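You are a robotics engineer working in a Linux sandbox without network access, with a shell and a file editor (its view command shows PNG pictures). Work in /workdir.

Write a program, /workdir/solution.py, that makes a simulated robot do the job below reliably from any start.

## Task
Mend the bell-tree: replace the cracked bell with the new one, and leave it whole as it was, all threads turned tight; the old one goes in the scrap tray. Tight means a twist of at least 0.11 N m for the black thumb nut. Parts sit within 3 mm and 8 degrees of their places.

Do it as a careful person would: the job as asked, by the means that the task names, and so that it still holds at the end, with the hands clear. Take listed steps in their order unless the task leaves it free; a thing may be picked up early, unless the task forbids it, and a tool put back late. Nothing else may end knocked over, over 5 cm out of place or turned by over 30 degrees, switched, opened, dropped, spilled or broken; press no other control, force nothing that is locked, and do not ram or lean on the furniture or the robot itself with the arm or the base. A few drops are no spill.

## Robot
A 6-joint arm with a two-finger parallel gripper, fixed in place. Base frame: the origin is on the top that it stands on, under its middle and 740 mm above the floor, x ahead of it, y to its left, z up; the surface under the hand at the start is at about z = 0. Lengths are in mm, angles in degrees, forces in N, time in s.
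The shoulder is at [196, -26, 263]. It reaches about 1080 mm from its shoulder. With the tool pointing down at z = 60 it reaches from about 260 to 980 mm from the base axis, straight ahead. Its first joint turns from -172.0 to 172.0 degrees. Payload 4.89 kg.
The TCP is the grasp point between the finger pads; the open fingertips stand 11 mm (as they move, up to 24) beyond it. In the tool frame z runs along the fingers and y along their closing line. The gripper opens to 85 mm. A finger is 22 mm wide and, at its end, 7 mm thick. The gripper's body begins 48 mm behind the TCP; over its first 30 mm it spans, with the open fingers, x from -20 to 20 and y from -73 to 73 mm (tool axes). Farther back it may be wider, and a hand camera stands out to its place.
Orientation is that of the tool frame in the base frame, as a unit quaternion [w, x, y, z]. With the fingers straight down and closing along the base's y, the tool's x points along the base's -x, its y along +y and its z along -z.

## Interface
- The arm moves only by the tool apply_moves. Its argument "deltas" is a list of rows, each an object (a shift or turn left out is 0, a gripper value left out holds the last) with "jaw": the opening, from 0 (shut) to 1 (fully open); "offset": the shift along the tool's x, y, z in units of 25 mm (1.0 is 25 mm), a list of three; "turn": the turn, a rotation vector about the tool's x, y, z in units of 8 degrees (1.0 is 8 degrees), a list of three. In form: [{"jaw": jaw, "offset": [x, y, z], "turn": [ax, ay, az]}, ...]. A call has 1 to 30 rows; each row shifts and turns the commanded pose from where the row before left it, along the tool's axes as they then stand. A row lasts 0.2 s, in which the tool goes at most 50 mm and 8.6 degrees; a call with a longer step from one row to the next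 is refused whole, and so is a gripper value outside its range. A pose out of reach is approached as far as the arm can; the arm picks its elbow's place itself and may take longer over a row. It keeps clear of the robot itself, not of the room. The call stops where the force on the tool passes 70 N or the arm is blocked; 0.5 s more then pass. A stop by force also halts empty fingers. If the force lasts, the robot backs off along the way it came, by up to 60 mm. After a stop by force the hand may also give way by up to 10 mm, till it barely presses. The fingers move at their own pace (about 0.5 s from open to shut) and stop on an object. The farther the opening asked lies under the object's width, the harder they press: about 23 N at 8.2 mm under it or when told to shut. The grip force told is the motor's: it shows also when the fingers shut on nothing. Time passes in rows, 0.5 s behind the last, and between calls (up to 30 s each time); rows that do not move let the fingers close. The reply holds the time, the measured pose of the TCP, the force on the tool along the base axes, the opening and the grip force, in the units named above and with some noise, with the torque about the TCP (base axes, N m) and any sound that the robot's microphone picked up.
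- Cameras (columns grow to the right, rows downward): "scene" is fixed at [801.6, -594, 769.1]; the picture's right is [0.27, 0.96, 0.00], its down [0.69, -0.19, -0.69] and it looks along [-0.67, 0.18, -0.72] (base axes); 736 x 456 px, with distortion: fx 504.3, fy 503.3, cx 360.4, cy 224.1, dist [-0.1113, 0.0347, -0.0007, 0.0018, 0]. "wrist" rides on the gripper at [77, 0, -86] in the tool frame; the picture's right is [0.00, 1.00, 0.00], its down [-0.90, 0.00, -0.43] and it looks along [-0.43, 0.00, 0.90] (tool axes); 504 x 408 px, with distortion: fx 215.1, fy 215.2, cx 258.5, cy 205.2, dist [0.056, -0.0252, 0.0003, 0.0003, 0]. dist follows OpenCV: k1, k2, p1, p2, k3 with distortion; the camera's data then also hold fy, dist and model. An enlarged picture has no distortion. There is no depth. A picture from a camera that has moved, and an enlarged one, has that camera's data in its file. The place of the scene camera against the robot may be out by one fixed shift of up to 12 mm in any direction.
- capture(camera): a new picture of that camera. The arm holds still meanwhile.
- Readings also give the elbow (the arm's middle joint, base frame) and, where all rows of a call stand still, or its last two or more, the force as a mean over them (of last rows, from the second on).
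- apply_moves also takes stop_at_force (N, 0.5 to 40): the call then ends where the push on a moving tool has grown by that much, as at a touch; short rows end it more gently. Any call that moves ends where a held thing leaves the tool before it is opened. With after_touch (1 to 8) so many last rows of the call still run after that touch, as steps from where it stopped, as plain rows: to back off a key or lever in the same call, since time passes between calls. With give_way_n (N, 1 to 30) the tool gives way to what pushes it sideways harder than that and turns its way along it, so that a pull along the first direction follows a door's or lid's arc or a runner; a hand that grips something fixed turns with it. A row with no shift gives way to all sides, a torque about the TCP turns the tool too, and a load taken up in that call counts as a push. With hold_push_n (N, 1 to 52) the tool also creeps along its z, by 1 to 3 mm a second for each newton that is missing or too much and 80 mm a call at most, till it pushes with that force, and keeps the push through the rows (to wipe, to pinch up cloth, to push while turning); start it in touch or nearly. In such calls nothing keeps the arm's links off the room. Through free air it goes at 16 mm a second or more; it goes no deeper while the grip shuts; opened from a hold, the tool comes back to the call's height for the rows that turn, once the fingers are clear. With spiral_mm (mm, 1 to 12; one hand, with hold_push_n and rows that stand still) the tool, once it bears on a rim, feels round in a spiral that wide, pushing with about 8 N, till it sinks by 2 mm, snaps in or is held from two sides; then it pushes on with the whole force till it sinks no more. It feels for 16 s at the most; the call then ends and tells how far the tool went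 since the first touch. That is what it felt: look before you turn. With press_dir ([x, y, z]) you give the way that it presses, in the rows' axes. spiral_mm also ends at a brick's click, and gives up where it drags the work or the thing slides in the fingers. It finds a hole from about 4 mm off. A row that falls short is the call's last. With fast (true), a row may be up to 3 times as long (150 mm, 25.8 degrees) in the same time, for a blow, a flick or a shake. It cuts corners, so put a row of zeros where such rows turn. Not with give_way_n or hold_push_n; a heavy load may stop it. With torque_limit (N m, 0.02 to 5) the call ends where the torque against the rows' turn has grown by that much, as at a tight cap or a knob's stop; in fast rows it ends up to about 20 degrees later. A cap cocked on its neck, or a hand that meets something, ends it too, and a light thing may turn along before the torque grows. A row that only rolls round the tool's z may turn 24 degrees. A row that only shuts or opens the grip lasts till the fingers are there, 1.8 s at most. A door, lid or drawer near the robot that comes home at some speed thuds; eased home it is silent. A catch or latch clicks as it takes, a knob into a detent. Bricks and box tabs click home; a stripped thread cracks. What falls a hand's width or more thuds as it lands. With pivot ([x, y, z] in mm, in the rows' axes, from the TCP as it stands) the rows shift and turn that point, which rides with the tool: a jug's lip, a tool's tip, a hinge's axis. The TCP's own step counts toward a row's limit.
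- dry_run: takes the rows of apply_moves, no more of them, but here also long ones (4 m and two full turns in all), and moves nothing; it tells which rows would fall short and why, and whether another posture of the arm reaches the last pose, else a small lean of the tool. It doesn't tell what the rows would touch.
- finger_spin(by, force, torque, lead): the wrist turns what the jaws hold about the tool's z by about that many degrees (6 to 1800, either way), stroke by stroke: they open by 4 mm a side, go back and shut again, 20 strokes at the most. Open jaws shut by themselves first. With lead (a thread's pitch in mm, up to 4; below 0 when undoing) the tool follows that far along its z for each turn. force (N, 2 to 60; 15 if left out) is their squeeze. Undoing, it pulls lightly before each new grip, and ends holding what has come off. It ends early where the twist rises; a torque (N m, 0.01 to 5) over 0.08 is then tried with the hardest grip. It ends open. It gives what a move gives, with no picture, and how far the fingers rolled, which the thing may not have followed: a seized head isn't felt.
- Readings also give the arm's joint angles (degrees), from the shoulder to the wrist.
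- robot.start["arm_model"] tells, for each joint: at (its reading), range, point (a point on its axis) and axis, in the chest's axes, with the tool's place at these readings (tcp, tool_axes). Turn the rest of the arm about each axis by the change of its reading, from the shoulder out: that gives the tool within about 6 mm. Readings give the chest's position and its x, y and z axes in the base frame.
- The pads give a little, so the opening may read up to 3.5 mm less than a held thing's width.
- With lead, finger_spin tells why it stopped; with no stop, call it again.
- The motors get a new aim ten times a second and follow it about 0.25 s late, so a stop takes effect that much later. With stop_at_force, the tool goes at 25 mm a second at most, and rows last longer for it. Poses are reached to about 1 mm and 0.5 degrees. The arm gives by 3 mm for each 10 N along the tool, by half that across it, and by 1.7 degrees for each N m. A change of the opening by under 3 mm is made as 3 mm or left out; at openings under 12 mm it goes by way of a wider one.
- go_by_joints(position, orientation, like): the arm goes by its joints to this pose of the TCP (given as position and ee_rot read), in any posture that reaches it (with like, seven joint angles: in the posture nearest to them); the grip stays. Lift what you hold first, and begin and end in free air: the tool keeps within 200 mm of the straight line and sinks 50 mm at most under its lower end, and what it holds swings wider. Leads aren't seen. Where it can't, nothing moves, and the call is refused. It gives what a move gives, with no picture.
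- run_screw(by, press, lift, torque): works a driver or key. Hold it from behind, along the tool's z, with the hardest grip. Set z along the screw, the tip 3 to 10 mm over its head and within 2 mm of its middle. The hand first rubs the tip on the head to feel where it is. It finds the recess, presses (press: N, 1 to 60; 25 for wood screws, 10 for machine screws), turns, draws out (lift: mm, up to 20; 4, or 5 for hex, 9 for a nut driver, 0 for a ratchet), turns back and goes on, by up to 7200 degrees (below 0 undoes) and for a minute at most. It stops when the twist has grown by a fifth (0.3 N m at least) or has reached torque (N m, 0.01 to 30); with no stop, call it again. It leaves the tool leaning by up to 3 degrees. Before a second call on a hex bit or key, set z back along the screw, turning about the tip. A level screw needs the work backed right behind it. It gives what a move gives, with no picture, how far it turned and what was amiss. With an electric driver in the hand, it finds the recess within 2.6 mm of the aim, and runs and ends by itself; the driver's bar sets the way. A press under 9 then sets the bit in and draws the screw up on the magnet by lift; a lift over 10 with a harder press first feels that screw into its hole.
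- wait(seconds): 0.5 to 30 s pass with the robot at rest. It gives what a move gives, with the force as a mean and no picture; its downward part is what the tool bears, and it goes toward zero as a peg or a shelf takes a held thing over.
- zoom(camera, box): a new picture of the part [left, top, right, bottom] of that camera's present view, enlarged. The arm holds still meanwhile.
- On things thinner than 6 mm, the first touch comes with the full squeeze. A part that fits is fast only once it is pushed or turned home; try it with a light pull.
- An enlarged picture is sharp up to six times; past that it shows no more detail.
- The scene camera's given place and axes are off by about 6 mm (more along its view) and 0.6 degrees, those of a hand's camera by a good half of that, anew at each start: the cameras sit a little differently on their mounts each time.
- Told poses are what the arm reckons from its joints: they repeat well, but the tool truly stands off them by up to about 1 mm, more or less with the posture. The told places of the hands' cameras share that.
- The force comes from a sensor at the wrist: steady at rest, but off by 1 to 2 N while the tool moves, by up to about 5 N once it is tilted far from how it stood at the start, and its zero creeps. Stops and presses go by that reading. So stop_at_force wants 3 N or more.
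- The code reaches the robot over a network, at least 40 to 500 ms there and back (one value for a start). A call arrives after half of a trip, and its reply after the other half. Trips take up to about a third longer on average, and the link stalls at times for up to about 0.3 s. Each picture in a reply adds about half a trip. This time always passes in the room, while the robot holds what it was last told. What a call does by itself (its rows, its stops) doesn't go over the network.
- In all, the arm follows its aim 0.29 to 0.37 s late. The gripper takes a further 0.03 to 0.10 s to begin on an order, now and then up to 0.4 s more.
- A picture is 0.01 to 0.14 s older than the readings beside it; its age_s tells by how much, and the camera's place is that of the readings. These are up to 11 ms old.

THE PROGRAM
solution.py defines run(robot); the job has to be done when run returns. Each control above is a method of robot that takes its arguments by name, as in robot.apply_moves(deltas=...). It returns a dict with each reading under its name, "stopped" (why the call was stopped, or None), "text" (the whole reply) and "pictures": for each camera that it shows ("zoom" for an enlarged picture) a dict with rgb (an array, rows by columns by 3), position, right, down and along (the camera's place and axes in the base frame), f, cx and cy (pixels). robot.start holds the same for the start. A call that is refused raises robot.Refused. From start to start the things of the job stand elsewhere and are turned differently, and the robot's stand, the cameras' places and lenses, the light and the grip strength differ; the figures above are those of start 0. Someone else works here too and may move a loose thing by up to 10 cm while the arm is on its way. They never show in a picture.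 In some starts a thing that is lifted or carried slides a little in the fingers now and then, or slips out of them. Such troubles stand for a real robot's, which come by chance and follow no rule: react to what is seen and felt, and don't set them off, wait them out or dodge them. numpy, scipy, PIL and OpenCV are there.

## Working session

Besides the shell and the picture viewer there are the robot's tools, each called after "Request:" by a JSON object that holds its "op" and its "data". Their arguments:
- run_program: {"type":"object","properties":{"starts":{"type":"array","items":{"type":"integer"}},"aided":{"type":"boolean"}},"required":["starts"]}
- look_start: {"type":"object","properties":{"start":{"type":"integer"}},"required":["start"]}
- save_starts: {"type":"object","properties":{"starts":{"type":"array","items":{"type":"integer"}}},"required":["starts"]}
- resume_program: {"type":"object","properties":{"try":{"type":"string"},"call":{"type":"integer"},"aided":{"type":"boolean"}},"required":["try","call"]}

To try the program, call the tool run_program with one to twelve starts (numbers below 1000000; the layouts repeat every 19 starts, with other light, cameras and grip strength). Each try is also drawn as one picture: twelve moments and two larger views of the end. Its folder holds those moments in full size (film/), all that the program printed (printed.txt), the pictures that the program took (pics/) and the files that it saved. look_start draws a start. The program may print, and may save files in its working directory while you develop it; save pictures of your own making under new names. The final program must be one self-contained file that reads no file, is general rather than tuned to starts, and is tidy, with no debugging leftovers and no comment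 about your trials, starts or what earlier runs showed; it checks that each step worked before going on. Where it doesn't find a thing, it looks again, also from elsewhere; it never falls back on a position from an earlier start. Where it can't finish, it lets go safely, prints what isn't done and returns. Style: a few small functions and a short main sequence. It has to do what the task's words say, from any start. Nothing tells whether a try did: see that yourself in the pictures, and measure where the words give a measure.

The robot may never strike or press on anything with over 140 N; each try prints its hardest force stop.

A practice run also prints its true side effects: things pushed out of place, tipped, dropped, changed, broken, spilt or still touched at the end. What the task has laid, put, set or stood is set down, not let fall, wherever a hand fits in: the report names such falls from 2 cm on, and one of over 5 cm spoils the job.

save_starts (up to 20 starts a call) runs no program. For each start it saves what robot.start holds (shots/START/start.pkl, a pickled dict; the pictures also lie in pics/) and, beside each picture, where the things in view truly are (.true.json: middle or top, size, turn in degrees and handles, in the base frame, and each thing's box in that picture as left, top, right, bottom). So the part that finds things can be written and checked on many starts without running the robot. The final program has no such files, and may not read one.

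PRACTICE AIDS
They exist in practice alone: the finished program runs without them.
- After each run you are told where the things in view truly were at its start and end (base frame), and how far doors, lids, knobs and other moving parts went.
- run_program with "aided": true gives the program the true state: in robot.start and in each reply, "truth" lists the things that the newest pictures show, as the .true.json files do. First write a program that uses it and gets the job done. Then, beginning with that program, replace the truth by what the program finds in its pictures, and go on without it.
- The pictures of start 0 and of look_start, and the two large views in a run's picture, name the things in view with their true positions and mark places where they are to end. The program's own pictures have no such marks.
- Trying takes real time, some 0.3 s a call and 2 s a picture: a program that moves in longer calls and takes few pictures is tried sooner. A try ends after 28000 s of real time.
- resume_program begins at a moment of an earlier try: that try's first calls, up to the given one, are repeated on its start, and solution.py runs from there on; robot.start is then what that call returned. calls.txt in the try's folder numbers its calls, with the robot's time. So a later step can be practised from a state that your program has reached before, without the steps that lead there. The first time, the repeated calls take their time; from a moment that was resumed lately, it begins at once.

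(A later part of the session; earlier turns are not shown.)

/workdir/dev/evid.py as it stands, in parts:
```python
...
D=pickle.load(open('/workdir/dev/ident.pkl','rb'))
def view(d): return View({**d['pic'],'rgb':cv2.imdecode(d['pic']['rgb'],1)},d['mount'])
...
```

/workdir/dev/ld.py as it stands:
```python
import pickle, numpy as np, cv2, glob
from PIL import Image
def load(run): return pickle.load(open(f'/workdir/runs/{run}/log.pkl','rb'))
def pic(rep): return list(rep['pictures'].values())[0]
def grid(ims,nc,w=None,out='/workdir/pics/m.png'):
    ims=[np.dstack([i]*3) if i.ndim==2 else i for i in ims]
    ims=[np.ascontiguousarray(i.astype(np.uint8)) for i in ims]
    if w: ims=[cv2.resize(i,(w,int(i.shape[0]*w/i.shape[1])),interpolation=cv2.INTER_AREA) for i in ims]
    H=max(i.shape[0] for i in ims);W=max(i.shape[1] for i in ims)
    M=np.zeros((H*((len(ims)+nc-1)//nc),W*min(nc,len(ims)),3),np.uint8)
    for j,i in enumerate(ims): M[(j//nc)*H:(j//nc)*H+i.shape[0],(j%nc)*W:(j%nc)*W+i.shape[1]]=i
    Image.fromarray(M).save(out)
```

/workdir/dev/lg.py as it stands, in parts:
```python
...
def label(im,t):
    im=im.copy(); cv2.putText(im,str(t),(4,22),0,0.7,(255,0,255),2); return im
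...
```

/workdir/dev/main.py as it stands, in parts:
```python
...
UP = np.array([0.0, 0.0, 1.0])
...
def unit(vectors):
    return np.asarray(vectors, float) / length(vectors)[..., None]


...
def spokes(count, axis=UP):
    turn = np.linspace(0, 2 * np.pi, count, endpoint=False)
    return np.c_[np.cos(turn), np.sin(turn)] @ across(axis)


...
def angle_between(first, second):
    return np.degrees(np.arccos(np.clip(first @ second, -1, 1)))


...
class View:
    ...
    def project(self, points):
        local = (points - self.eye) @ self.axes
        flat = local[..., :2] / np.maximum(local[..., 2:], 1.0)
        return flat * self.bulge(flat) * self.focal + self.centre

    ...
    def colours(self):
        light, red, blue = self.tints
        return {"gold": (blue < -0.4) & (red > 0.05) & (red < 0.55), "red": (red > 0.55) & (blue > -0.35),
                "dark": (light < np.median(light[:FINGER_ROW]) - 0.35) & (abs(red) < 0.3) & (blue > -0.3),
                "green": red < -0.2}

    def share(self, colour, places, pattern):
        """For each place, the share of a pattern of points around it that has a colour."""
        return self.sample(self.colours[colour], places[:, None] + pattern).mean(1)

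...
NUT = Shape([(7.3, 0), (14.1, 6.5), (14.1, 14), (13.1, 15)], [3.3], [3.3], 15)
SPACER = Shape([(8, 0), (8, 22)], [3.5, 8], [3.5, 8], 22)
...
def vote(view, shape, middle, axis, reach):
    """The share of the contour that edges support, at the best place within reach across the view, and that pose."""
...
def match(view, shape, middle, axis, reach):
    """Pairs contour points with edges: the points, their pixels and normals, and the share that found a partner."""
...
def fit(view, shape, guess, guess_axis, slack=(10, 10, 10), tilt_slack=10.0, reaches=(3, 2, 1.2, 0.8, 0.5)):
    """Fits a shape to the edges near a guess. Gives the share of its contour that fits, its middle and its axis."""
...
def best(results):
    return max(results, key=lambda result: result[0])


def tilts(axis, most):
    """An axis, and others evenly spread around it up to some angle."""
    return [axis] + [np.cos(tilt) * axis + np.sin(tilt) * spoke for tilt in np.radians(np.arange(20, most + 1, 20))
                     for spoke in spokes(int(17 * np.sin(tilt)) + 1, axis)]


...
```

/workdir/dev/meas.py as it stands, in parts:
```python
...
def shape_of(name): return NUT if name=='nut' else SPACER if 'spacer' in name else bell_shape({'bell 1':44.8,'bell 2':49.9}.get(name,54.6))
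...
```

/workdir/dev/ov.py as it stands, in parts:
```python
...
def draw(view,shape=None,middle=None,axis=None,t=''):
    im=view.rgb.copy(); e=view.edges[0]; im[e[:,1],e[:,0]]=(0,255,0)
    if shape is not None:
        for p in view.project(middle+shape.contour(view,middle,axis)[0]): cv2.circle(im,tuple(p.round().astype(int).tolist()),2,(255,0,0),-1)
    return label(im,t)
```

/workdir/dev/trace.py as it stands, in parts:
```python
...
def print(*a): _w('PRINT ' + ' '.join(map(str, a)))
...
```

```bash
cd /workdir && ls; ls dev; cat dev/build.sh; cat dev/trace.py; cat dev/evid.py; cat dev/mkid.py; cat dev/tr.sh; cat dev/ed.py
```

```text
dev
pics
runs
shots
solution.py
start0
D.pkl
base.py
build.sh
cal.py
e1.py
ed.py
evid.py
ident.pkl
lay.py
ld.py
lg.py
main.py
main_v1.py
meas.py
mkid.py
mont.py
ov.py
sm.py
sm.sh
t1.py
t2.py
t3.py
t4.py
t5.py
t6.py
t7.py
tr.sh
trace.py
vis.py
#!/bin/bash
# build.sh DROP MAXD SALT
cd /workdir; cat dev/main.py dev/trace.py | sed "s/^_DROP, _MAXD, _SALT = .*/_DROP, _MAXD, _SALT = ${1:-0}, ${2:-1}, ${3:-0}/; s/^_LAY = .*/_LAY = ${4:-0}/" > solution.py; python -c "import solution"


# ================= dev tracing =================
import time as _time, pickle as _pickle, traceback as _tb, functools as _ft
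_DROP, _MAXD, _SALT = 0, 1, 0
_LAY = 0
def print(*a): _w('PRINT ' + ' '.join(map(str, a)))
_T = {'f': None, 'log': [], 'depth': 0, 'n': 0}
def _s(x):
    if isinstance(x, Part): return x.name
    if isinstance(x, View): return f"V{x.picture.get('n', '')}"
    if isinstance(x, Shape): return f'S{x.radius:.0f}'
    if isinstance(x, (Bench, Arm)): return ''
    if type(x).__name__ == 'generator': return ''
    if callable(x): return x.__name__
    if isinstance(x, (float, np.floating)): return f'{x:.2f}'
    if isinstance(x, np.ndarray):
        if x.size > 9: return f'<{len(x)}>'
        return '[' + ' '.join(f'{v:.3f}' if abs(x).max() <= 1 else f'{v:.2f}' if x.size == 3 else f'{v:.1f}' for v in x.ravel()) + ']'
    if isinstance(x, (list, tuple)): return f'<{len(x)}>' if len(x) > 4 else '(' + ','.join(_s(v) for v in x) + ')'
    return str(x)
def _w(t):
    if _T['f']: _T['f'].write(' ' * _T['depth'] + t + '\n'); _T['f'].flush()
def _traced(fn, enter):
    @_ft.wraps(fn)
    def g(*a, **k):
        head = fn.__name__ + ' ' + ' '.join(_s(x) for x in a[:4] if _s(x))
        if enter: _w('> ' + head); _T['depth'] += 1
        try: r = fn(*a, **k)
        except Exception as e:
            _T['depth'] -= enter; _w(f'! {fn.__name__}: {e!r}'); raise
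        _T['depth'] -= enter
        if not enter: _w(f'= {head} -> {_s(r)}')
        elif fn.__name__ == 'check_tree': _w(f'< tree {_s(a[0].tree)}')
        elif fn.__name__ == 'find_tray': _w(f'< tray {_s(a[0].tray)}')
        elif fn.__name__ == 'chart': _w(f'MOUNT {a[0].arm.mount.round(4).tolist()}'); _T['log'][0][2]['bench'] = (a[0].tall, a[0].spots); _w(f'< chart tray {_s(a[0].tray)} spots {len(a[0].spots)} tall {len(a[0].tall)}')
        elif fn.__name__ in ('measure', 'check_hold'): _w(f'< measured {a[1].name} {_s(a[1].middle)} tilt {angle_between(a[1].axis, UP):.1f}' + (f' hold {_s(a[0].arm.hold)}' if a[0].arm.held else '') + _truth(a[1]))
        elif fn.__name__ == 'identify': _w(f'< IDENT {r} {a[1].name} {_s(a[1].middle)} tilt {angle_between(a[1].axis, UP):.1f}' + _truth(a[1]))
        elif r is not None: _w(f'< {fn.__name__} {_s(r)}')
        return r
    return g
def _truth(part):
    rep = [r for n, k, r in _T['log'] if r.get('pictures')][-1]
    key = {'nut': 'nut', 'spa': 'spacer', 'bel': 'brass', 'new': 'new', 'cra': 'cracked'}[part.name[:3]]
    c = [t for t in rep.get('truth', []) if key in t['name'] and 'centre' in t]
    if not c: return ''
    t = min(c, key=lambda t: length(t['centre'] - part.middle))
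    return f" TRUE {[int(v) for v in t['centre']]} {t.get('tilt')}"
for _n in ('spot_tree', 'spot_tray', 'spot_bell', 'calibrate', 'best', 'in_tray'):
    if _n in globals(): globals()[_n] = _traced(globals()[_n], 0)
_fit = fit
def fit(view, shape, *a, **k):
    r = _fit(view, shape, *a, **k)
    if shape in (FOOT, ROD_END): _w(f'= fit {_s(view)} {_s(shape)} -> {_s(r[:2])}')
    return r
for _n in ('pick', 'park', 'scrap', 'thread', 'unscrew', 'fasten', 'bring', 'straddle', 'survey', 'chart', 'find_tree', 'find_tray', 'find_spare', 'check_tree', 'search', 'measure', 'identify', 'clear_hand', 'check_hold'):
    if _n in globals(): globals()[_n] = _traced(globals()[_n], 1)
Bench.reach = _traced(Bench.reach, 0)
_park, _laid = park, set()
def park(bench, part):
    arm, rng = bench.arm, bench.arm.robot.rng
    if part.name in _laid or part.shape is NUT or rng.random() >= _LAY * (1 if part.shape is SPACER else 0.4):
        _laid.add(part.name); return _park(bench, part)
    _laid.add(part.name); arm.robot.left = None
    r = rng.choice([66, 75, 110]) + (0 if part.shape is SPACER else 25)
    places = [p for p in bench.tree + r * spokes(24) if min(length((p - o.middle)[:2]) for o in bench.parts if o is not part) > 60 and length(p - bench.tray) > 100]
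    pose = bench.reach([(q, rng.random() * 300 + 2000 * bench.snags(q, 20)) for p in places for q in poses_for((arm.hold[0], upward(45)), p + (part.shape.radius + 14) * UP)], 20 * UP)
    arm.touches(pose, 5); arm.held = None; arm.jaws(arm.width + 10); arm.jaws(arm.width)
    raise Mishap(f'the {part.name} was LAID at {r}')
_init = Bench.__init__
def _init2(s, arm):
    _init(s, arm); _T['bench'] = s
Bench.__init__ = _init2
_SKIP = ('chest', 'elbow', 'time', 'position', 'ee_rot', 'force:', 'ft_t', 'gripper_w', 'grasp_f', 'joint', 'truth', 'picture', 'mean force')
class _Robot:
    def __init__(s, r):
        s._r = r; s.start = r.start; s.Refused = r.Refused
        _T['log'].append(('start', {}, r.start))
        s.rng = np.random.default_rng(int(abs(r.start['pictures']['wrist']['rgb'].astype(int).sum())) + _SALT)
        s.left = None; s.was = None; s.dropped = {}
    def inject(s, k):
        arm = _T['bench'].arm if 'bench' in _T else None
        held = arm and arm.held
        if held is not s.was:
            s.was, s.left = held, None
            if held and s.dropped.get(held.name, 0) < _MAXD and s.rng.random() < _DROP: s.left = int(s.rng.integers(0, 22))
        if s.left is None or 'stop_at_force' in k: return None
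        rows = k['deltas']
        if s.left >= len(rows):
            s.left = max(s.left - len(rows) - 2, 0); return None
        rows = [dict(r) for r in rows[:s.left + 2]]; rows[s.left]['jaw'] = min((arm.width + 8) / 85, 1); s.left = None
        s.dropped[held.name] = s.dropped.get(held.name, 0) + 1
        s._r.apply_moves(deltas=rows)
        rep = s._r.apply_moves(deltas=[{'jaw': 0}]); _T['extra'] = _T.get('extra', 0) + 1
        rep['stopped'] = 'the held thing left the tool'; rep['text'] += f"\nINJECTED (calls +{_T['extra']}): the held thing left the tool"
        return rep
    def __getattr__(s, name):
        def call(**k):
            rep = (name == 'apply_moves' and _DROP and s.inject(k)) or getattr(s._r, name)(**k)
            _T['n'] += 1
            keep = dict(rep)
            for p in rep.get('pictures', {}).values(): p['n'] = _T['n']
            keep['pictures'] = {c: {**p, 'rgb': cv2.imencode('.png', p['rgb'])[1]} for c, p in rep.get('pictures', {}).items()}
            _T['log'].append((name, k, keep))
            extra = ' ; '.join(l for l in rep['text'].split('\n') if not l.startswith(_SKIP)).replace('the force on the tool changed by as much as was asked', 'TOUCH').split('; the commanded pose')[0]
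            if name in ('zoom', 'capture'): _w(f"#{_T['n']} {name}")
            elif name == 'dry_run':
                if 'short' in extra: _w(f"#{_T['n']} dry {extra[:110]}")
            else: _w(f"#{_T['n']} {name[:6]} t{rep['time']:.0f} p{rep['position']} F{rep['force']} w{rep['gripper_width']} {'G' if 'stop_at_force' in k else ''} {extra[:300]}".replace(', ', ','))
            return rep
        return call
_run = run
def run(robot):
    _T['f'] = open('trace.txt', 'w')
    try: _run(_Robot(robot))
    except Exception: _w(_tb.format_exc()); __import__('builtins').print('CRASH', _tb.format_exc()[-300:])
    finally:
        _w(f'cpu {_time.process_time():.0f}'); _pickle.dump(_T['log'], open('log.pkl', 'wb'))
from meas import *
import main
D=pickle.load(open('/workdir/dev/ident.pkl','rb'))
def view(d): return View({**d['pic'],'rgb':cv2.imdecode(d['pic']['rgb'],1)},d['mount'])
if __name__=='__main__':
    out=[];neg=[]
    for i,d in enumerate(D):
        sh=shape_of(d['name']); s,m,a=recognise(view(d),sh,d['place'],tilts(UP,100 if sh is SPACER else 180)); t=angle_between(a,UP)
        if d['true']:
            e=m-d['true'][0]
            if s<0.85 or abs(t-d['true'][1])>4 or length(e)>6: out.append(f"{i}:{d['name'][:3]} {s:.2f} t{t:.0f}/{d['true'][1]} e{length(e[:2]):.0f},{e[2]:.0f}")
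        else: neg.append((round(float(s),2),i,d['name'][:3],int(m[2]-d['place'][2])))
    print(' | '.join(out)); print(len(neg),sorted(neg)[::-1][:14])
from meas import *
import sys
D=[]
for d in sorted(sum([glob.glob('/workdir/runs/'+a) for a in sys.argv[1:]],[])):
    run=d.split('/')[-1]; cur=None; mt=mount(run)
    for l in open(d+'/trace.txt'):
        m=re.match(r'\s*> identify ([a-z ]+\d?) \[([^\]]*)\]',l)
        if m: cur=(m[1].strip(),vec(m[2]))
        m=re.match(r'\s*#(\d+) zoom',l)
        if m and cur:
            n=int(m[1]); key={'nut': 'nut', 'spa': 'spacer', 'bel': 'brass', 'new': 'new', 'cra': 'cracked'}[cur[0][:3]]
            sh=shape_of(cur[0])
            t=[t for t in log(run)[n][2].get('truth',[]) if key in t['name'] and length((t['centre']-cur[1])[:2])<18 and abs(t['centre'][2]-cur[1][2])<16]
            D.append(dict(run=run,n=n,name=cur[0],place=cur[1],pic=list(log(run)[n][2]['pictures'].values())[0],mount=mt,true=t and (np.array(t[0]['centre']),t[0]['tilt']))); cur=None
pickle.dump(D,open('/workdir/dev/ident.pkl','wb')); print(len(D),sum(bool(d['true']) for d in D))
#!/bin/bash
# tr.sh run from to [grep]
awk -v a=$2 -v b=$3 '{ if (match($0,/^ *#[0-9]+/)) { n=$1; sub("#","",n) } if (n+0>=a && n+0<=b) print }' /workdir/runs/$1/trace.txt | grep -E "${4:-.}" | sed -E 's/ +/ /g; s/hardest.*stops so far: [0-9]+//; s/apply_ //; s/(\.[0-9])[0-9]+/\1/g' | cut -c1-${5:-130}
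class Ed:
    def __init__(s,p='/workdir/dev/main.py'): s.p=p; s.s=open(p).read()
    def rep(s,a,b):
        assert s.s.count(a)==1,(a,s.s.count(a)); s.s=s.s.replace(a,b)
    def block(s,start,end,new):
        assert s.s.count(start)==1,(start,s.s.count(start))
        i=s.s.index(start); j=s.s.index(end,i+1); s.s=s.s[:i]+new+s.s[j:]
    def save(s): open(s.p,'w').write(s.s)
```

```bash
cd /workdir && cat dev/ov.py dev/meas.py dev/lg.py dev/sm.py; ls tries 2>/dev/null | head -80
```

```text
from lg import *
from main import *
def V(run,n): return View(picture(run,n),mount(run))
def draw(view,shape=None,middle=None,axis=None,t=''):
    im=view.rgb.copy(); e=view.edges[0]; im[e[:,1],e[:,0]]=(0,255,0)
    if shape is not None:
        for p in view.project(middle+shape.contour(view,middle,axis)[0]): cv2.circle(im,tuple(p.round().astype(int).tolist()),2,(255,0,0),-1)
    return label(im,t)
import re,glob
from ov import *
vec=lambda s: np.array([float(x) for x in s.replace(',',' ').split()])
def shape_of(name): return NUT if name=='nut' else SPACER if 'spacer' in name else bell_shape({'bell 1':44.8,'bell 2':49.9}.get(name,54.6))
def records(run):
    n=None
    for l in open(f'/workdir/runs/{run}/trace.txt'):
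        m=re.match(r'\s*#(\d+) zoom',l)
        if m: n=int(m[1])
        m=re.match(r'\s*< (measured|IDENT True|IDENT False) ([a-z ]+\d?) \[([^\]]*)\] tilt ([\d.]+)(?: hold \(\[([^\]]*)\],\[([^\]]*)\]\))?(?: TRUE \[([^\]]*)\] (\d+))?',l)
        if m: yield dict(n=n,kind=m[1],name=m[2].strip(),middle=vec(m[3]),tilt=float(m[4]),hold=m[5] and (vec(m[5]),vec(m[6])),true=vec(m[7]) if m[7] else None,ttilt=m[8] and int(m[8]))
def pose_at(run,n):
    r=[r for _,_,r in log(run)[:n] if 'position' in r][-1]
    return make_pose(np.array(r['position']),Rotation.from_quat(np.roll(r['ee_rot'],-1)))
import pickle, sys, glob, numpy as np, cv2
sys.path.insert(0,'/workdir/dev')
from ld import grid
np.set_printoptions(suppress=True,linewidth=200,precision=2)
_c={}
def log(run):
    if run not in _c: _c.clear(); _c[run]=pickle.load(open(glob.glob(f'/workdir/runs/{run}/log.pkl')[0],'rb'))
    return _c[run]
def picture(run,n):
    p=dict(list(log(run)[n][2]['pictures'].values())[-1]); 
    if p['rgb'].ndim<3: p['rgb']=cv2.imdecode(p['rgb'],1)
    return p
def mount(run):
    import re
    l=[l for l in open(glob.glob(f'/workdir/runs/{run}/trace.txt')[0]) if 'MOUNT' in l]
    return np.array(eval(l[-1].split('MOUNT')[1])) if l else np.zeros(6)
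def label(im,t):
    im=im.copy(); cv2.putText(im,str(t),(4,22),0,0.7,(255,0,255),2); return im
if __name__=='__main__':
    ims=[]
    for a in sys.argv[3:]:
        if '_' in a: run=a
        else: ims.append(label(picture(run,int(a))['rgb'],f'{run[4:]} {a}'))
    grid(ims,int(sys.argv[1]),int(sys.argv[2]))
import sys,re,glob
for d in sorted(glob.glob('/workdir/runs/'+sys.argv[1])):
    T=open(d+'/trace.txt').read().split('\n'); out=[]; f=0; n=0
    for l in T:
        l=l.strip(); m=re.match(r'#(\d+)',l)
        if m: n=m[1]
        if 'IDENT False' in l: f+=1
        elif 'IDENT True' in l:
            m=re.search(r'True (.*) \[(.*)\] tilt ([\d.]+)(?: TRUE \[(.*)\] (\d+))?',l); p=[float(x) for x in m[2].split()]
            err=m[4] and (max(abs(a-float(b)) for a,b in zip(p,m[4].split(',')))>7 or abs(float(m[3])-int(m[5]))>8)
            if f or err or float(m[3])>25 or (p[2]>40 and m[1]!='nut'): out.append(f"(#{n} {f'{f}F ' if f else ''}z{p[2]:.0f} t{float(m[3]):.0f}{f' TRUE {m[4]} t{m[5]}' if err else ''})")
            f=0
        elif 'PRINT' in l:
            t=l.replace('PRINT ','').replace('Trying again: the ','').replace(' slipped out of the fingers',' slip').replace(' is not where it should be',' gone').replace(' needs another grip',' regrip').rstrip('.')[:70]
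            out.append(f"#{n} {f'{f}F ' if f else ''}{t}"); f=0
        elif 'INJECTED' in l: out.append('inj')
        elif 'leant' in l or 'Traceback' in l or re.search('crack[^e]',l): out.append(f'#{n} !!{l[-60:]}')
    print('==',d.split('/')[-1],T[-2],' '.join(out)[:int(sys.argv[2]) if len(sys.argv)>2 else 900])
```

```bash
cd /workdir && ls runs | tail -12; python dev/sm.py '015_start10' 2500; dev/tr.sh 015_start10 640 720 . 150
```

```text
012_start11
012_start6
012_start8
013_start6
014_start0
014_start1
014_start7
014_start9
015_start10
015_start16
015_start3
015_start5
== 015_start10 cpu 110 #94 bell 1 was LAID at 135 (#114 z20 t41 TRUE 465, -130, 11 t180) #148 spacer 1 was LAID at 75 (#234 16F z22 t90 TRUE 543, -177, 8 t90) inj #268 bell 2 slip #319 spacer 2 was LAID at 66 (#339 z11 t90) #384 new bell slip #526 bell 1 caught on something (#546 1F z185 t45 TRUE 542, -252, 147 t0) #562 fingers did not get the bell 1 (#588 2F z18 t180) #595 fingers did not get the bell 1 (#615 z18 t180) #622 fingers did not get the bell 1 (#642 z18 t180) #651 bell 1 regrip #661 bell 1 gone (#681 z14 t180) #689 bell 1 regrip #699 bell 1 gone (#719 z20 t41 TRUE 558, -151, 11 t180) #728 bell 1 regrip (#754 z14 t180) #763 bell 1 regrip inj #766 bell 1 slip (#786 z13 t180) #794 bell 1 regrip #804 bell 1 gone (#824 z14 t180) #832 bell 1 regrip #832 The bell-tree is not mended: the bell 1 could not be brought to its pl #832 Not done: thread the bell 1 #832 Not done: fasten the nut
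 #641 t1189 p[569.2,-394.9,268.8] F[-1.3,0.3,-0.9] w85.2 
 = reach <20> -> [569.0 -394.8 269.5 40.7 -25.0 -0.0]
 > identify bell 1 [705.1 -277.5 18.0]
 #642 zoom
 = best -> (0.7,[703.9 -278.2 17.7],[0.0 0.0 -0.9])
 < IDENT True bell 1 [704.3 -277.8 17.8] tilt 180.0 TRUE [704, -279, 15] 180
 > pick bell 1
 #644 t1195 p[709.3,-269.8,69.2] F[0.9,-1.6,0.9] w85.2 
 = reach <120> [0.0 0.0 40.0] -> [709.2 -270.7 30.1 55.7 50.0 0.0]
 > measure bell 1
 #645 zoom
 = best -> (0.5,[704.9 -277.7 14.2],[-0.0 0.0 -0.9])
 < measured bell 1 [704.3 -277.7 14.2] tilt 180.0 TRUE [704, -279, 15] 180
 #646 t1198 p[709.3,-269.8,69.4] F[1.1,-0.8,0.6] w59.3 
 #647 t1200 p[709.9,-270.7,38.5] F[1.1,-0.9,0.2] w59.3 G stopped in row 9: TOUCH
 #648 t1201 p[709.4,-270.5,40.6] F[1.1,-0.6,0.2] w59.3 
 #649 t1204 p[709.6,-270.6,40.8] F[1.6,-0.6,0.4] w45.1 
 #650 t1205 p[709.4,-270.3,55.7] F[0.9,-0.8,-0.6] w45.1 G 
 > thread bell 1
 > check_hold bell 1
 #651 zoom
 ! check_hold: Mishap('the bell 1 needs another grip')
 ! thread: Mishap('the bell 1 needs another grip')
 PRINT Trying again: the bell 1 needs another grip.
 > clear_hand 
 #652 t1208 p[709.1,-270.6,75.3] F[1.1,-1.0,-0.9] w45.1 G 
 > park bell 1
 #654 t1216 p[517.7,-177.3,239.9] F[-0.1,-0.3,-0.6] w45.1 
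 #655 t1220 p[440.8,-140.5,62.8] F[0.8,-0.3,0.2] w45.1 
 = reach <960> [0.0 0.0 36.0] -> [441.0 -141.2 26.9 226.2 -58.0 -0.0]
 #656 t1222 p[441.1,-140.7,31.4] F[1.2,-0.8,0.3] w45.1 G 
 #657 t1224 p[441.2,-140.9,28.3] F[1.2,-0.4,0.1] w45.1 G stopped in row 5: TOUCH
 #658 t1226 p[441.2,-140.9,28.2] F[1.1,-0.8,0.5] w61.2 
 #659 t1228 p[440.9,-140.8,68.8] F[1.5,-0.8,-0.2] w61.2 
 #660 t1229 p[440.9,-140.8,68.6] F[1.3,-1.0,-0.1] w85.2 
 > measure bell 1
 #661 zoom
 = best -> (0.1,[408.1 -156.6 30.6],[-0.3 -0.8 0.3])
 ! measure: Mishap('the bell 1 is not where it should be')
 ! park: Mishap('the bell 1 is not where it should be')
 ! clear_hand: Mishap('the bell 1 is not where it should be')
 PRINT Trying again: the bell 1 is not where it should be.
 > clear_hand 
 #662 t1231 p[440.9,-140.8,68.6] F[1.3,-0.9,-0.3] w85.2 
 #663 t1233 p[440.9,-140.8,108.5] F[0.9,-0.9,-0.6] w85.2 
 #664 t1234 p[440.9,-140.9,108.5] F[1.0,-1.2,-0.3] w85.2 
 #665 t1237 p[440.2,-140.3,239.9] F[1.5,-1.2,-0.1] w85.2 
 #667 t1241 p[565.5,-273.4,270.7] F[-0.7,-0.6,-1.0] w85.2 
 = reach <20> -> [566.5 -273.7 269.5 138.2 -25.0 -0.0]
 > check_tree 
 #668 zoom
 = fit V668 S55 -> (1.0,[541.6 -250.9 5.3])
 #669 zoom
 = fit V669 S3 -> (0.9,[541.8 -251.0 190.9])
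 < tree [541.8 -251.0 -0.1]
 > find_tray 
 #671 t1246 p[603.9,-356.4,270.9] F[-0.9,0.7,-1.3] w85.2 
 = reach <20> -> [604.8 -357.3 269.5 45.2 -25.0 -0.0]
 #672 capture
 = spot_tray (V672) [731.3 -229.7 18.0] -> (0.8,[727.7 -238.6 0.0])
 #674 t1248 p[593.0,-369.2,271.2] F[-1.1,0.5,-1.0] w85.2 
 = reach <20> -> [594.2 -369.6 269.5 44.4 -25.0 -0.0]
 #675 capture
 = spot_tray (V675) [727.7 -238.6 0.0] -> (0.8,[727.1 -238.3 0.0])
 < tray [727.1 -238.3 0.0]
 > search bell 1
 #677 t1252 p[296.2,-290.0,269.7] F[-0.6,0.0,-0.8] w85.2 
 = reach <20> -> [297.6 -290.7 269.5 46.3 -25.0 0.0]
 #678 zoom
 = best -> (1.0,[399.1 -189.3 18.1],[-0.2 0.5 0.7])
 #680 t1256 p[235.5,-266.7,269.3] F[-0.4,0.1,-0.7] w85.2 
 = reach <20> -> [237.2 -267.1 269.5 25.6 -25.0 0.0]
 > identify bell 1 [399.1 -189.3 18.1]
 #681 zoom
 = best -> (0.8,[397.0 -193.3 14.0],[-0.0 -0.0 -1.0])
 < IDENT True bell 1 [396.8 -193.4 14.0] tilt 180.0 TRUE [397, -194, 11] 180
 > pick bell 1
 #683 t1262 p[401.3,-186.3,66.4] F[1.5,-0.9,0.5] w85.2 
 = reach <120> [0.0 0.0 40.0] -> [401.8 -186.4 26.4 55.0 50.0 -0.0]
 > measure bell 1
 #684 zoom
 = best -> (0.9,[397.7 -192.9 10.9],[-0.0 0.0 -0.9])
 < measured bell 1 [397.6 -192.5 10.9] tilt 180.0 TRUE [397, -194, 11] 180
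 #685 t1264 p[401.0,-186.4,66.7] F[1.7,-1.3,0.6] w59.3 
 #686 t1267 p[402.2,-185.9,22.9] F[1.8,-1.0,0.8] w59.3 G 
 #687 t1269 p[402.1,-185.7,22.9] F[1.6,-1.1,0.4] w46.8 
 #688 t1270 p[401.7,-185.6,38.0] F[1.2,-0.9,-0.5] w46.8 G 
 > thread bell 1
 > check_hold bell 1
 #689 zoom
 ! check_hold: Mishap('the bell 1 needs another grip')
 ! thread: Mishap('the bell 1 needs another grip')
 PRINT Trying again: the bell 1 needs another grip.
 > clear_hand 
 #690 t1273 p[402.1,-185.4,57.5] F[0.9,-0.6,-1.1] w46.8 G 
 > park bell 1
 #692 t1281 p[543.3,-141.7,240.1] F[-0.2,-0.6,-1.3] w46.8 
 #693 t1285 p[602.5,-123.5,65.6] F[1.6,-0.8,-0.6] w46.8 
 = reach <960> [0.0 0.0 36.0] -> [603.1 -124.4 29.0 212.0 -58.0 -0.0]
 #694 t1288 p[602.7,-123.9,34.1] F[1.0,-0.6,0.0] w46.8 G 
 #695 t1290 p[602.6,-124.0,30.0] F[1.6,-0.9,1.3] w46.8 G stopped in row 5: TOUCH
 #696 t1291 p[602.6,-124.0,30.0] F[1.1,-0.9,0.4] w63.1 
 #697 t1293 p[602.4,-123.9,70.2] F[1.1,-0.6,-0.1] w63.1 
 #698 t1295 p[602.5,-124.0,70.2] F[1.2,-0.6,0.3] w85.2 
 > measure bell 1
 #699 zoom
 = best -> (0.0,[592.5 -128.9 24.8],[-0.8 -0.4 0.3])
 ! measure: Mishap('the bell 1 is not where it should be')
 ! park: Mishap('the bell 1 is not where it should be')
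 ! clear_hand: Mishap('the bell 1 is not where it should be')
 PRINT Trying again: the bell 1 is not where it should be.
 > clear_hand 
 #700 t1297 p[602.5,-124.0,70.2] F[1.1,-0.8,0.0] w85.2 
 #701 t1298 p[602.4,-123.8,110.4] F[1.4,-0.4,-0.1] w85.2 
 #702 t1300 p[602.4,-123.8,110.4] F[1.1,-0.9,0.0] w85.2 
 #703 t1302 p[602.5,-123.7,240.5] F[1.4,-1.2,-0.1] w85.2 
 #705 t1306 p[567.0,-273.3,269.6] F[-0.6,0.1,-0.7] w85.2 
 = reach <20> -> [566.7 -273.3 269.5 138.2 -25.0 -0.0]
 > check_tree 
 #706 zoom
 = fit V706 S55 -> (1.0,[541.5 -251.0 5.8])
 #707 zoom
 = fit V707 S3 -> (0.9,[541.7 -251.1 190.9])
 < tree [541.7 -251.1 -0.1]
 > find_tray 
 #709 t1311 p[599.1,-363.7,270.5] F[-1.1,0.5,-1.2] w85.2 
 = reach <20> -> [598.8 -364.1 269.5 44.4 -25.0 -0.0]
 #710 capture
 = spot_tray (V710) [727.1 -238.3 18.0] -> (0.8,[727.5 -238.7 0.0])
 #712 t1313 p[594.3,-369.1,270.2] F[-0.7,0.5,-0.8] w85.2 
 = reach <20> -> [594.0 -369.7 269.5 44.4 -25.0 -0.0]
 #713 capture
 = spot_tray (V713) [727.5 -238.7 0.0] -> (0.8,[727.5 -238.3 0.0])
 < tray [727.5 -238.3 0.0]
 > search bell 1
 #715 t1316 p[507.1,-288.9,269.8] F[-0.5,0.0,-0.8] w85.2 
 = reach <20> -> [506.9 -289.4 269.5 62.0 -25.0 -0.0]
 #716 zoom
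 = best -> (1.0,[558.1 -150.6 18.1],[-0.2 -0.5 0.7])
 #718 t1320 p[400.5,-235.8,269.0] F[-0.4,-0.3,-0.5] w85.2 
 = reach <20> -> [399.9 -235.7 269.5 28.3 -25.0 -0.0]
 > identify bell 1 [558.1 -150.6 18.1]
 #719 zoom
 = best -> (0.8,[555.6 -151.6 19.7],[-0.5 -0.2 0.7])
 < IDENT True bell 1 [555.6 -151.6 19.7] tilt 41.1 TRUE [558, -151, 11] 180
 > pick bell 1
```

```bash
cd /workdir/dev && cat > e2.py <<'E'
from evid import *
from multiprocessing import Pool
def one(i):
    d=D[i]; sh=shape_of(d['name']); v=view(d)
    lev=[fit(v,sh,*vote(v,sh,d['place'],a,15)[1:],10,0.3) for a in (UP,-UP)]
    g=sorted((vote(v,sh,d['place'],a,15) for a in tilts(UP,100 if sh is SPACER else 180)),key=lambda g:-g[0])
    asl=[fit(v,sh,*q[1:]) for q in g[:6]]
    ly=sorted((vote(v,sh,d['place'],a,15) for a in spokes(36)),key=lambda g:-g[0])
    ly=[fit(v,sh,*q[1:]) for q in ly[:2]]
    return lev,asl,ly
if __name__=='__main__':
    with Pool(2) as p: R=p.map(one,range(len(D)))
    pickle.dump(R,open('R.pkl','wb'))
E
time OMP_NUM_THREADS=1 python e2.py; cat > e3.py <<'E'
from evid import *
R=pickle.load(open('R.pkl','rb'))
neg=[]
for i,(d,(lev,asl,ly)) in enumerate(zip(D,R)):
    a=best(asl); l=best(ly)
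    s=f"{i}:{d['name'][:3]} U{lev[0][0]:.2f} D{lev[1][0]:.2f} A{a[0]:.2f}/{angle_between(a[2],UP):.0f} L{l[0]:.2f}/{angle_between(l[2],UP):.0f}".replace('0.','.')
    if d['true']: print(s,'T',d['true'][1],'z',int(d['true'][0][2]),end=' | ')
    else: neg.append((max(lev[0][0],lev[1][0],a[0],l[0]),s))
print(); print([s for _,s in sorted(neg)[::-1][:14]])
E
python e3.py
```

```text
0:new U.83 D.69 A.83/0 L.39/87 T 0 z 23 | 1:nut U.65 D.97 A.98/177 L.43/92 T 180 z 8 | 2:bel U.93 D.49 A.93/0 L.31/93 T 0 z 11 | 3:spa U.89 D.89 A.88/0 L.22/93 T 0 z 11 | 4:bel U.95 D.44 A.95/0 L.37/86 T 0 z 11 | 5:spa U.83 D.83 A.84/1 L.23/89 T 0 z 169 | 6:nut U.97 D.67 A.99/1 L.46/88 T 0 z 190 | 7:new U.47 D.47 A.86/20 L.26/91 T 20 z 20 | 8:nut U.98 D.66 A1.00/169 L.51/94 T 0 z 8 | 9:spa U.84 D.84 A.85/1 L.28/85 T 0 z 145 | 10:bel U.79 D.44 A.80/18 L.52/82 T 0 z 171 | 11:nut U.98 D.67 A.99/2 L.43/92 T 0 z 190 | 12:new U.88 D.67 A.88/0 L.26/95 T 0 z 23 | 13:bel U.56 D.94 A.94/180 L.38/87 T 180 z 11 | 14:bel U.55 D.94 A.94/180 L.35/92 T 180 z 11 | 15:bel U.54 D.93 A.94/180 L.40/90 T 180 z 11 | 16:bel U.52 D.93 A.94/180 L.41/90 T 180 z 11 | 17:bel U.91 D.73 A.92/1 L.46/82 T 0 z 11 | 18:spa U.83 D.83 A1.00/22 L.22/88 T 0 z 11 | 19:spa U.83 D.83 A.99/22 L.16/94 T 0 z 11 | 20:spa U.78 D.78 A1.00/22 L.14/94 T 0 z 11 | 21:nut U.97 D.67 A1.00/2 L.46/89 T 0 z 190 | 22:new U.40 D.44 A.88/18 L.30/91 T 17 z 19 | 23:nut U.94 D.63 A1.00/169 L.43/88 T 0 z 8 | 24:nut U.96 D.67 A1.00/2 L.44/85 T 0 z 190 | 25:new U.80 D.60 A.84/1 L.36/89 T 0 z 23 | 26:bel U.51 D.92 A.92/179 L.43/88 T 180 z 11 | 27:spa U.17 D.17 A.59/90 L.58/90 T 90 z 8 | 43:spa U.17 D.17 A.47/80 L.52/91 T 90 z 8 | 44:bel U.90 D.40 A.93/1 L.31/86 T 0 z 11 | 45:spa U.18 D.18 A.78/92 L.83/90 T 90 z 8 | 46:new U.81 D.57 A.82/1 L.34/92 T 0 z 23 | 51:bel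 U.46 D.95 A.96/179 L.35/91 T 180 z 15 | 52:bel U.37 D.92 A.93/180 L.37/88 T 180 z 15 | 53:bel U.43 D.92 A.92/180 L.38/86 T 180 z 15 | 54:bel U.53 D.93 A.93/180 L.41/87 T 180 z 11 | 55:bel U.52 D.93 A.94/179 L.43/88 T 180 z 11 | 56:bel U.52 D.93 A.94/179 L.43/88 T 180 z 11 | 57:bel U.51 D.93 A.93/180 L.39/88 T 180 z 11 | 58:bel U.53 D.93 A.93/180 L.31/85 T 180 z 11 | 59:new U.83 D.69 A.83/0 L.52/88 T 0 z 23 | 60:spa U.16 D.16 A.82/84 L.78/87 T 90 z 8 | 61:spa U.22 D.22 A.74/89 L.74/89 T 90 z 8 | 76:spa U.25 D.25 A.86/91 L.86/89 T 90 z 8 | 77:bel U.90 D.40 A.92/0 L.44/85 T 0 z 11 | 78:nut U.99 D.67 A1.00/1 L.47/85 T 0 z 190 | 79:new U.78 D.65 A.79/0 L.39/87 T 0 z 23 | 80:bel U.55 D.94 A.94/180 L.32/94 T 180 z 11 | 81:bel U.93 D.72 A.93/0 L.33/91 T 0 z 11 | 82:spa U.21 D.21 A.51/95 L.51/86 T 90 z 8 | 86:spa U.17 D.17 A.52/91 L.54/83 T 90 z 8 | 102:spa U.13 D.13 A.74/91 L.74/89 T 90 z 8 | 103:spa U.18 D.18 A.50/93 L.52/83 T 90 z 8 | 118:spa U.20 D.20 A.65/66 L.43/86 T 90 z 8 | 122:spa U.11 D.11 A.60/79 L.57/87 T 90 z 8 | 132:spa U.22 D.22 A.78/91 L.77/89 T 90 z 8 | 133:bel U.51 D.94 A.94/180 L.38/88 T 180 z 11 | 134:bel U.53 D.94 A.94/180 L.31/91 T 180 z 11 | 135:bel U.95 D.41 A.94/0 L.29/91 T 0 z 11 | 136:spa U.19 D.19 A.65/91 L.65/89 T 90 z 8 | 153:spa U.18 D.18 A.56/100 L.72/89 T 90 z 8 | 155:spa U.18 D.18 A.73/91 L.72/89 T 90 z 8 | 156:spa U.84 D.84 A.85/1 L.24/97 T 0 z 11 | 173:spa U.19 D.19 A.72/91 L.72/89 T 90 z 8 | 176:spa U.18 D.18 A.68/91 L.68/89 T 90 z 8 | 193:spa U.21 D.21 A.79/91 L.80/89 T 90 z 8 | 194:new U.78 D.61 A.79/1 L.39/87 T 0 z 23 | 195:nut U.95 D.64 A.98/170 L.49/89 T 0 z 8 | 196:nut U.99 D.67 A1.00/1 L.53/89 T 0 z 190 | 197:new U.28 D.53 A.90/17 L.44/88 T 17 z 19 | 198:spa U.18 D.18 A.74/83 L.74/84 T 90 z 8 | 199:spa U.15 D.15 A.72/86 L.69/89 T 90 z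 8 | 200:bel U.92 D.40 A.93/1 L.25/90 T 0 z 11 | 201:nut U.98 D.66 A.98/0 L.44/91 T 0 z 196 | 202:nut U.99 D.67 A.99/1 L.44/93 T 0 z 196 | 203:nut U.97 D.64 A.97/0 L.42/92 T 0 z 196 | 204:nut U.98 D.65 A.99/1 L.42/93 T 0 z 196 | 205:nut U.99 D.66 A.99/0 L.42/97 T 0 z 196 | 206:nut U1.00 D.67 A1.00/0 L.42/92 T 0 z 196 | 207:nut U.99 D.66 A.99/1 L.43/90 T 0 z 196 | 208:nut U.98 D.66 A.98/1 L.41/94 T 0 z 196 | 209:nut U.98 D.65 A.99/1 L.42/92 T 0 z 196 | 210:nut U.99 D.66 A.99/0 L.42/91 T 0 z 196 | 211:nut U.99 D.66 A.99/0 L.41/92 T 0 z 196 | 212:nut U.99 D.66 A.99/0 L.44/91 T 0 z 196 | 213:nut U.98 D.66 A.98/0 L.41/95 T 0 z 196 | 
['49:bel U.57 D.40 A.62/13 L.39/97', '47:bel U.57 D.40 A.57/156 L.40/96', '172:spa U.11 D.11 A.57/98 L.57/89', '75:spa U.12 D.12 A.56/79 L.24/92', '190:spa U.09 D.09 A.56/82 L.54/92', '148:spa U.09 D.09 A.53/99 L.56/92', '141:spa U.10 D.10 A.54/85 L.56/87', '48:bel U.34 D.38 A.55/24 L.22/94', '73:spa U.08 D.08 A.54/103 L.24/92', '181:spa U.09 D.09 A.54/105 L.51/87', '108:spa U.15 D.15 A.54/82 L.53/91', '88:spa U.14 D.14 A.53/78 L.51/94', '184:spa U.17 D.17 A.53/79 L.49/94', '179:spa U.10 D.10 A.53/82 L.49/91']
real	3m42.191s
user	6m54.316s
sys	0m0.831s
```

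```bash
cd /workdir/dev && cat > e4.py <<'E'
from evid import *
R=pickle.load(open('R.pkl','rb'))
ims=[]
for i in map(int,sys.argv[1:]):
    d=D[i]; lev,asl,ly=R[i]; s,m,a=best(asl+ly+lev); v=view(d)
    im=draw(v,shape_of(d['name']),m,a); c=v.project(m).astype(int).clip(110,[im.shape[1]-110,im.shape[0]-110])
    crop=lambda im: im[c[1]-110:c[1]+110,c[0]-110:c[0]+110]
    ims.append(label(np.hstack([crop(v.rgb),crop(im)]),f'{i} {s:.2f}'))
grid(ims,3,440)
E
python e4.py 27 43 82 86 118 122 45 76 136 172 75 190 148 141 181; cat ld.py | head -30
```

```text
import pickle, numpy as np, cv2, glob
from PIL import Image
def load(run): return pickle.load(open(f'/workdir/runs/{run}/log.pkl','rb'))
def pic(rep): return list(rep['pictures'].values())[0]
def grid(ims,nc,w=None,out='/workdir/pics/m.png'):
    ims=[np.dstack([i]*3) if i.ndim==2 else i for i in ims]
    ims=[np.ascontiguousarray(i.astype(np.uint8)) for i in ims]
    if w: ims=[cv2.resize(i,(w,int(i.shape[0]*w/i.shape[1])),interpolation=cv2.INTER_AREA) for i in ims]
    H=max(i.shape[0] for i in ims);W=max(i.shape[1] for i in ims)
    M=np.zeros((H*((len(ims)+nc-1)//nc),W*min(nc,len(ims)),3),np.uint8)
    for j,i in enumerate(ims): M[(j//nc)*H:(j//nc)*H+i.shape[0],(j%nc)*W:(j%nc)*W+i.shape[1]]=i
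    Image.fromarray(M).save(out)
```

View /workdir/pics/m.png

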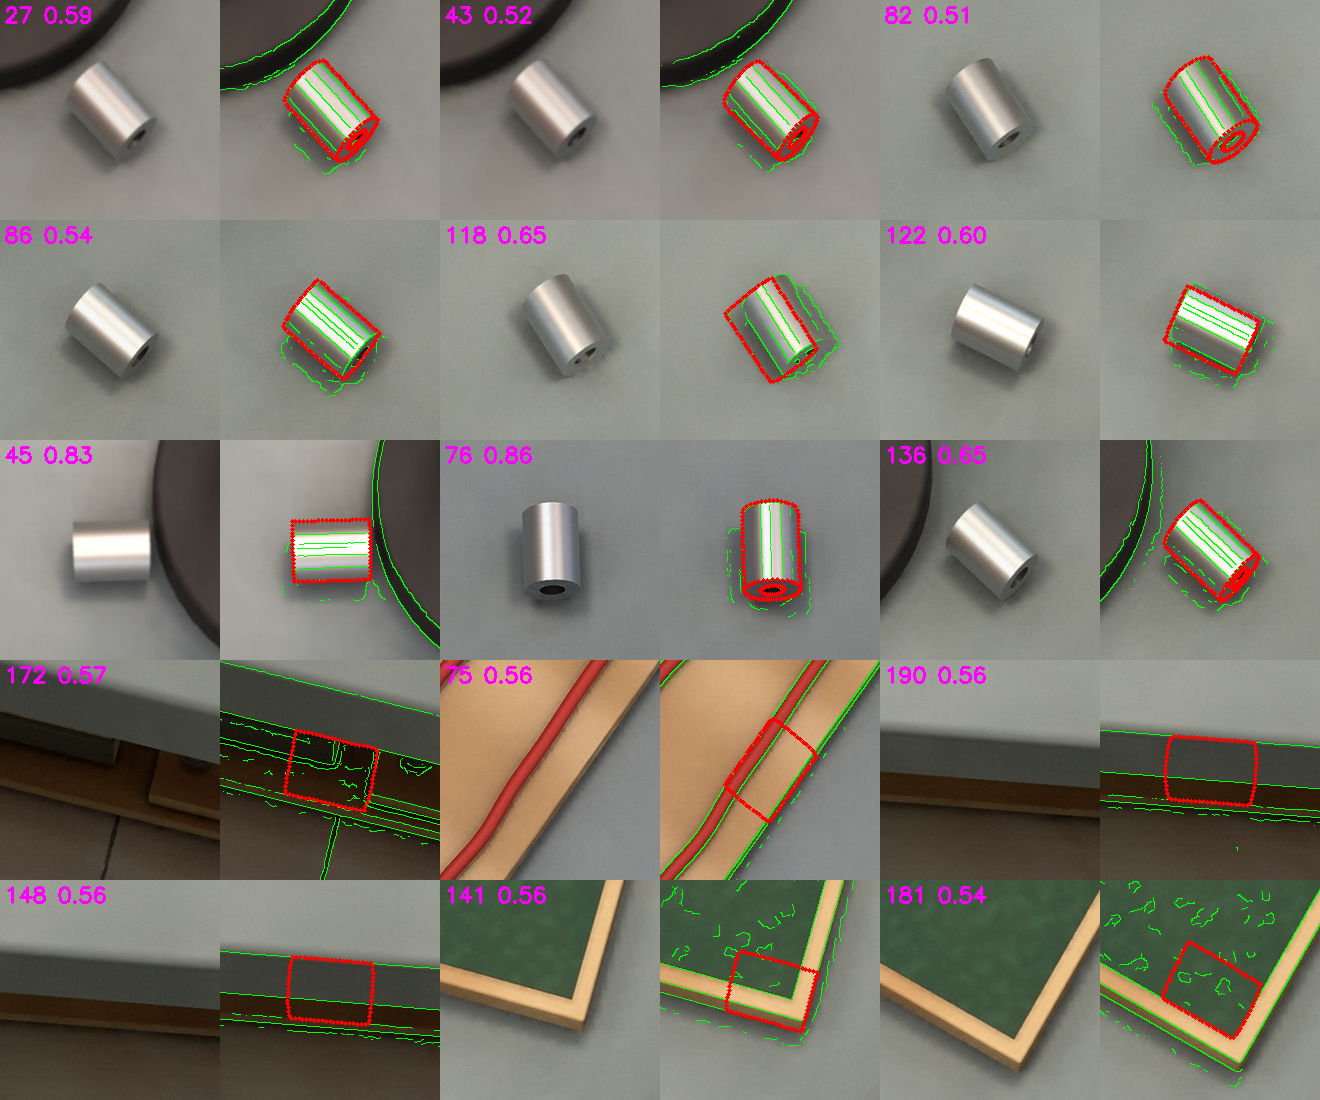

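```bash
cd /workdir/dev && cat > e3.py <<'E'
from evid import *
R=pickle.load(open('R.pkl','rb'))
P={}
for i,(d,(lev,asl,ly)) in enumerate(zip(D,R)):
    s,m,a=best([(s+0.1,m,a) for s,m,a in lev]+asl+ly); v=view(d); sh=shape_of(d['name'])
    ch=max(match(v,sh,m+k*a,a,0.8)[3] for k in (-28,28))
    P.setdefault((d['name'][:3].replace('new','bel'),bool(d['true'])),[]).append((round(float(s-ch),2),round(float(s),2),i))
for k,v in P.items(): print(k,len(v),sorted(v,reverse=not k[1])[:9])
E
python e3.py
```

```text
('bel', True) 35 [(0.68, 0.89, 10), (0.77, 0.86, 7), (0.77, 0.88, 22), (0.77, 1.05, 51), (0.79, 0.88, 79), (0.83, 0.88, 194), (0.83, 0.9, 25), (0.84, 1.03, 15), (0.84, 1.03, 58)]
('nut', True) 23 [(0.96, 1.08, 11), (0.97, 1.07, 21), (0.98, 1.04, 23), (0.99, 1.07, 6), (0.99, 1.09, 78), (1.0, 1.07, 1), (1.0, 1.09, 196), (1.01, 1.06, 24), (1.02, 1.07, 203)]
('spa', True) 28 [(0.09, 1.0, 20), (0.12, 1.0, 18), (0.18, 0.99, 19), (0.46, 0.52, 43), (0.47, 0.51, 82), (0.48, 0.52, 103), (0.54, 0.54, 86), (0.54, 0.59, 27), (0.57, 0.6, 122)]
('spa', False) 124 [(0.44, 0.46, 63), (0.4, 0.4, 31), (0.39, 0.39, 187), (0.39, 0.39, 166), (0.38, 0.38, 140), (0.38, 0.38, 32), (0.37, 0.49, 106), (0.36, 0.38, 162), (0.35, 0.5, 70)]
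('bel', False) 4 [(0.52, 0.55, 48), (0.46, 0.67, 49), (0.46, 0.67, 47), (0.28, 0.53, 50)]
```

```bash
cd /workdir/dev && cat > e3.py <<'E'
from evid import *
R=pickle.load(open('R.pkl','rb'))
P={}
for i,(d,(lev,asl,ly)) in enumerate(zip(D,R)):
    s,m,a=best([(s+0.1,m,a) for s,m,a in lev]+asl+ly); v=view(d); sh=shape_of(d['name'])
    pat=np.concatenate([r*sh.radius*spokes(16,unit(v.eye-m)) for r in (0.5,0.75)])
    light,red,blue=v.tints
    v.colours['steel']=(light>np.median(light)-0.2)&(abs(red)<0.2)&(abs(blue)<0.25)
    c=v.share({SPACER:'steel',NUT:'dark'}.get(sh,'gold'),m[None],pat)[0]
    P.setdefault((d['name'][:3].replace('new','bel'),bool(d['true'])),[]).append((round(float(c),2),round(float(s),2),i))
for k,v in P.items(): print(k,len(v),sorted(v,reverse=not k[1])[:9 if k[1] else 30])
E
python e3.py
```

```text
('bel', True) 35 [(0.53, 1.03, 15), (0.56, 1.04, 13), (0.59, 1.02, 53), (0.59, 1.03, 54), (0.59, 1.04, 80), (0.62, 1.02, 26), (0.62, 1.03, 16), (0.62, 1.03, 55), (0.62, 1.03, 56)]
('nut', True) 23 [(1.0, 1.04, 23), (1.0, 1.05, 195), (1.0, 1.06, 24), (1.0, 1.07, 1), (1.0, 1.07, 6), (1.0, 1.07, 21), (1.0, 1.07, 203), (1.0, 1.08, 8), (1.0, 1.08, 11)]
('spa', True) 28 [(0.44, 0.99, 3), (0.47, 0.94, 156), (0.56, 0.65, 118), (0.56, 0.72, 199), (0.56, 0.94, 9), (0.59, 0.93, 5), (0.62, 0.6, 122), (0.69, 0.52, 43), (0.75, 0.59, 27)]
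('spa', False) 124 [(1.0, 0.46, 30), (1.0, 0.44, 97), (1.0, 0.43, 160), (1.0, 0.43, 139), (1.0, 0.4, 31), (1.0, 0.38, 162), (1.0, 0.38, 140), (1.0, 0.38, 32), (1.0, 0.28, 130), (1.0, 0.28, 120), (1.0, 0.28, 105), (1.0, 0.28, 94), (0.97, 0.32, 72), (0.97, 0.28, 67), (0.69, 0.46, 69), (0.66, 0.28, 112), (0.62, 0.49, 149), (0.62, 0.44, 189), (0.59, 0.31, 71), (0.5, 0.39, 187), (0.5, 0.39, 166), (0.5, 0.33, 111), (0.5, 0.29, 182), (0.5, 0.29, 92), (0.5, 0.28, 186), (0.5, 0.28, 165), (0.5, 0.26, 128), (0.44, 0.51, 188), (0.44, 0.28, 167), (0.41, 0.56, 190)]
('bel', False) 4 [(0.81, 0.55, 48), (0.78, 0.53, 50), (0.72, 0.67, 49), (0.72, 0.67, 47)]
```

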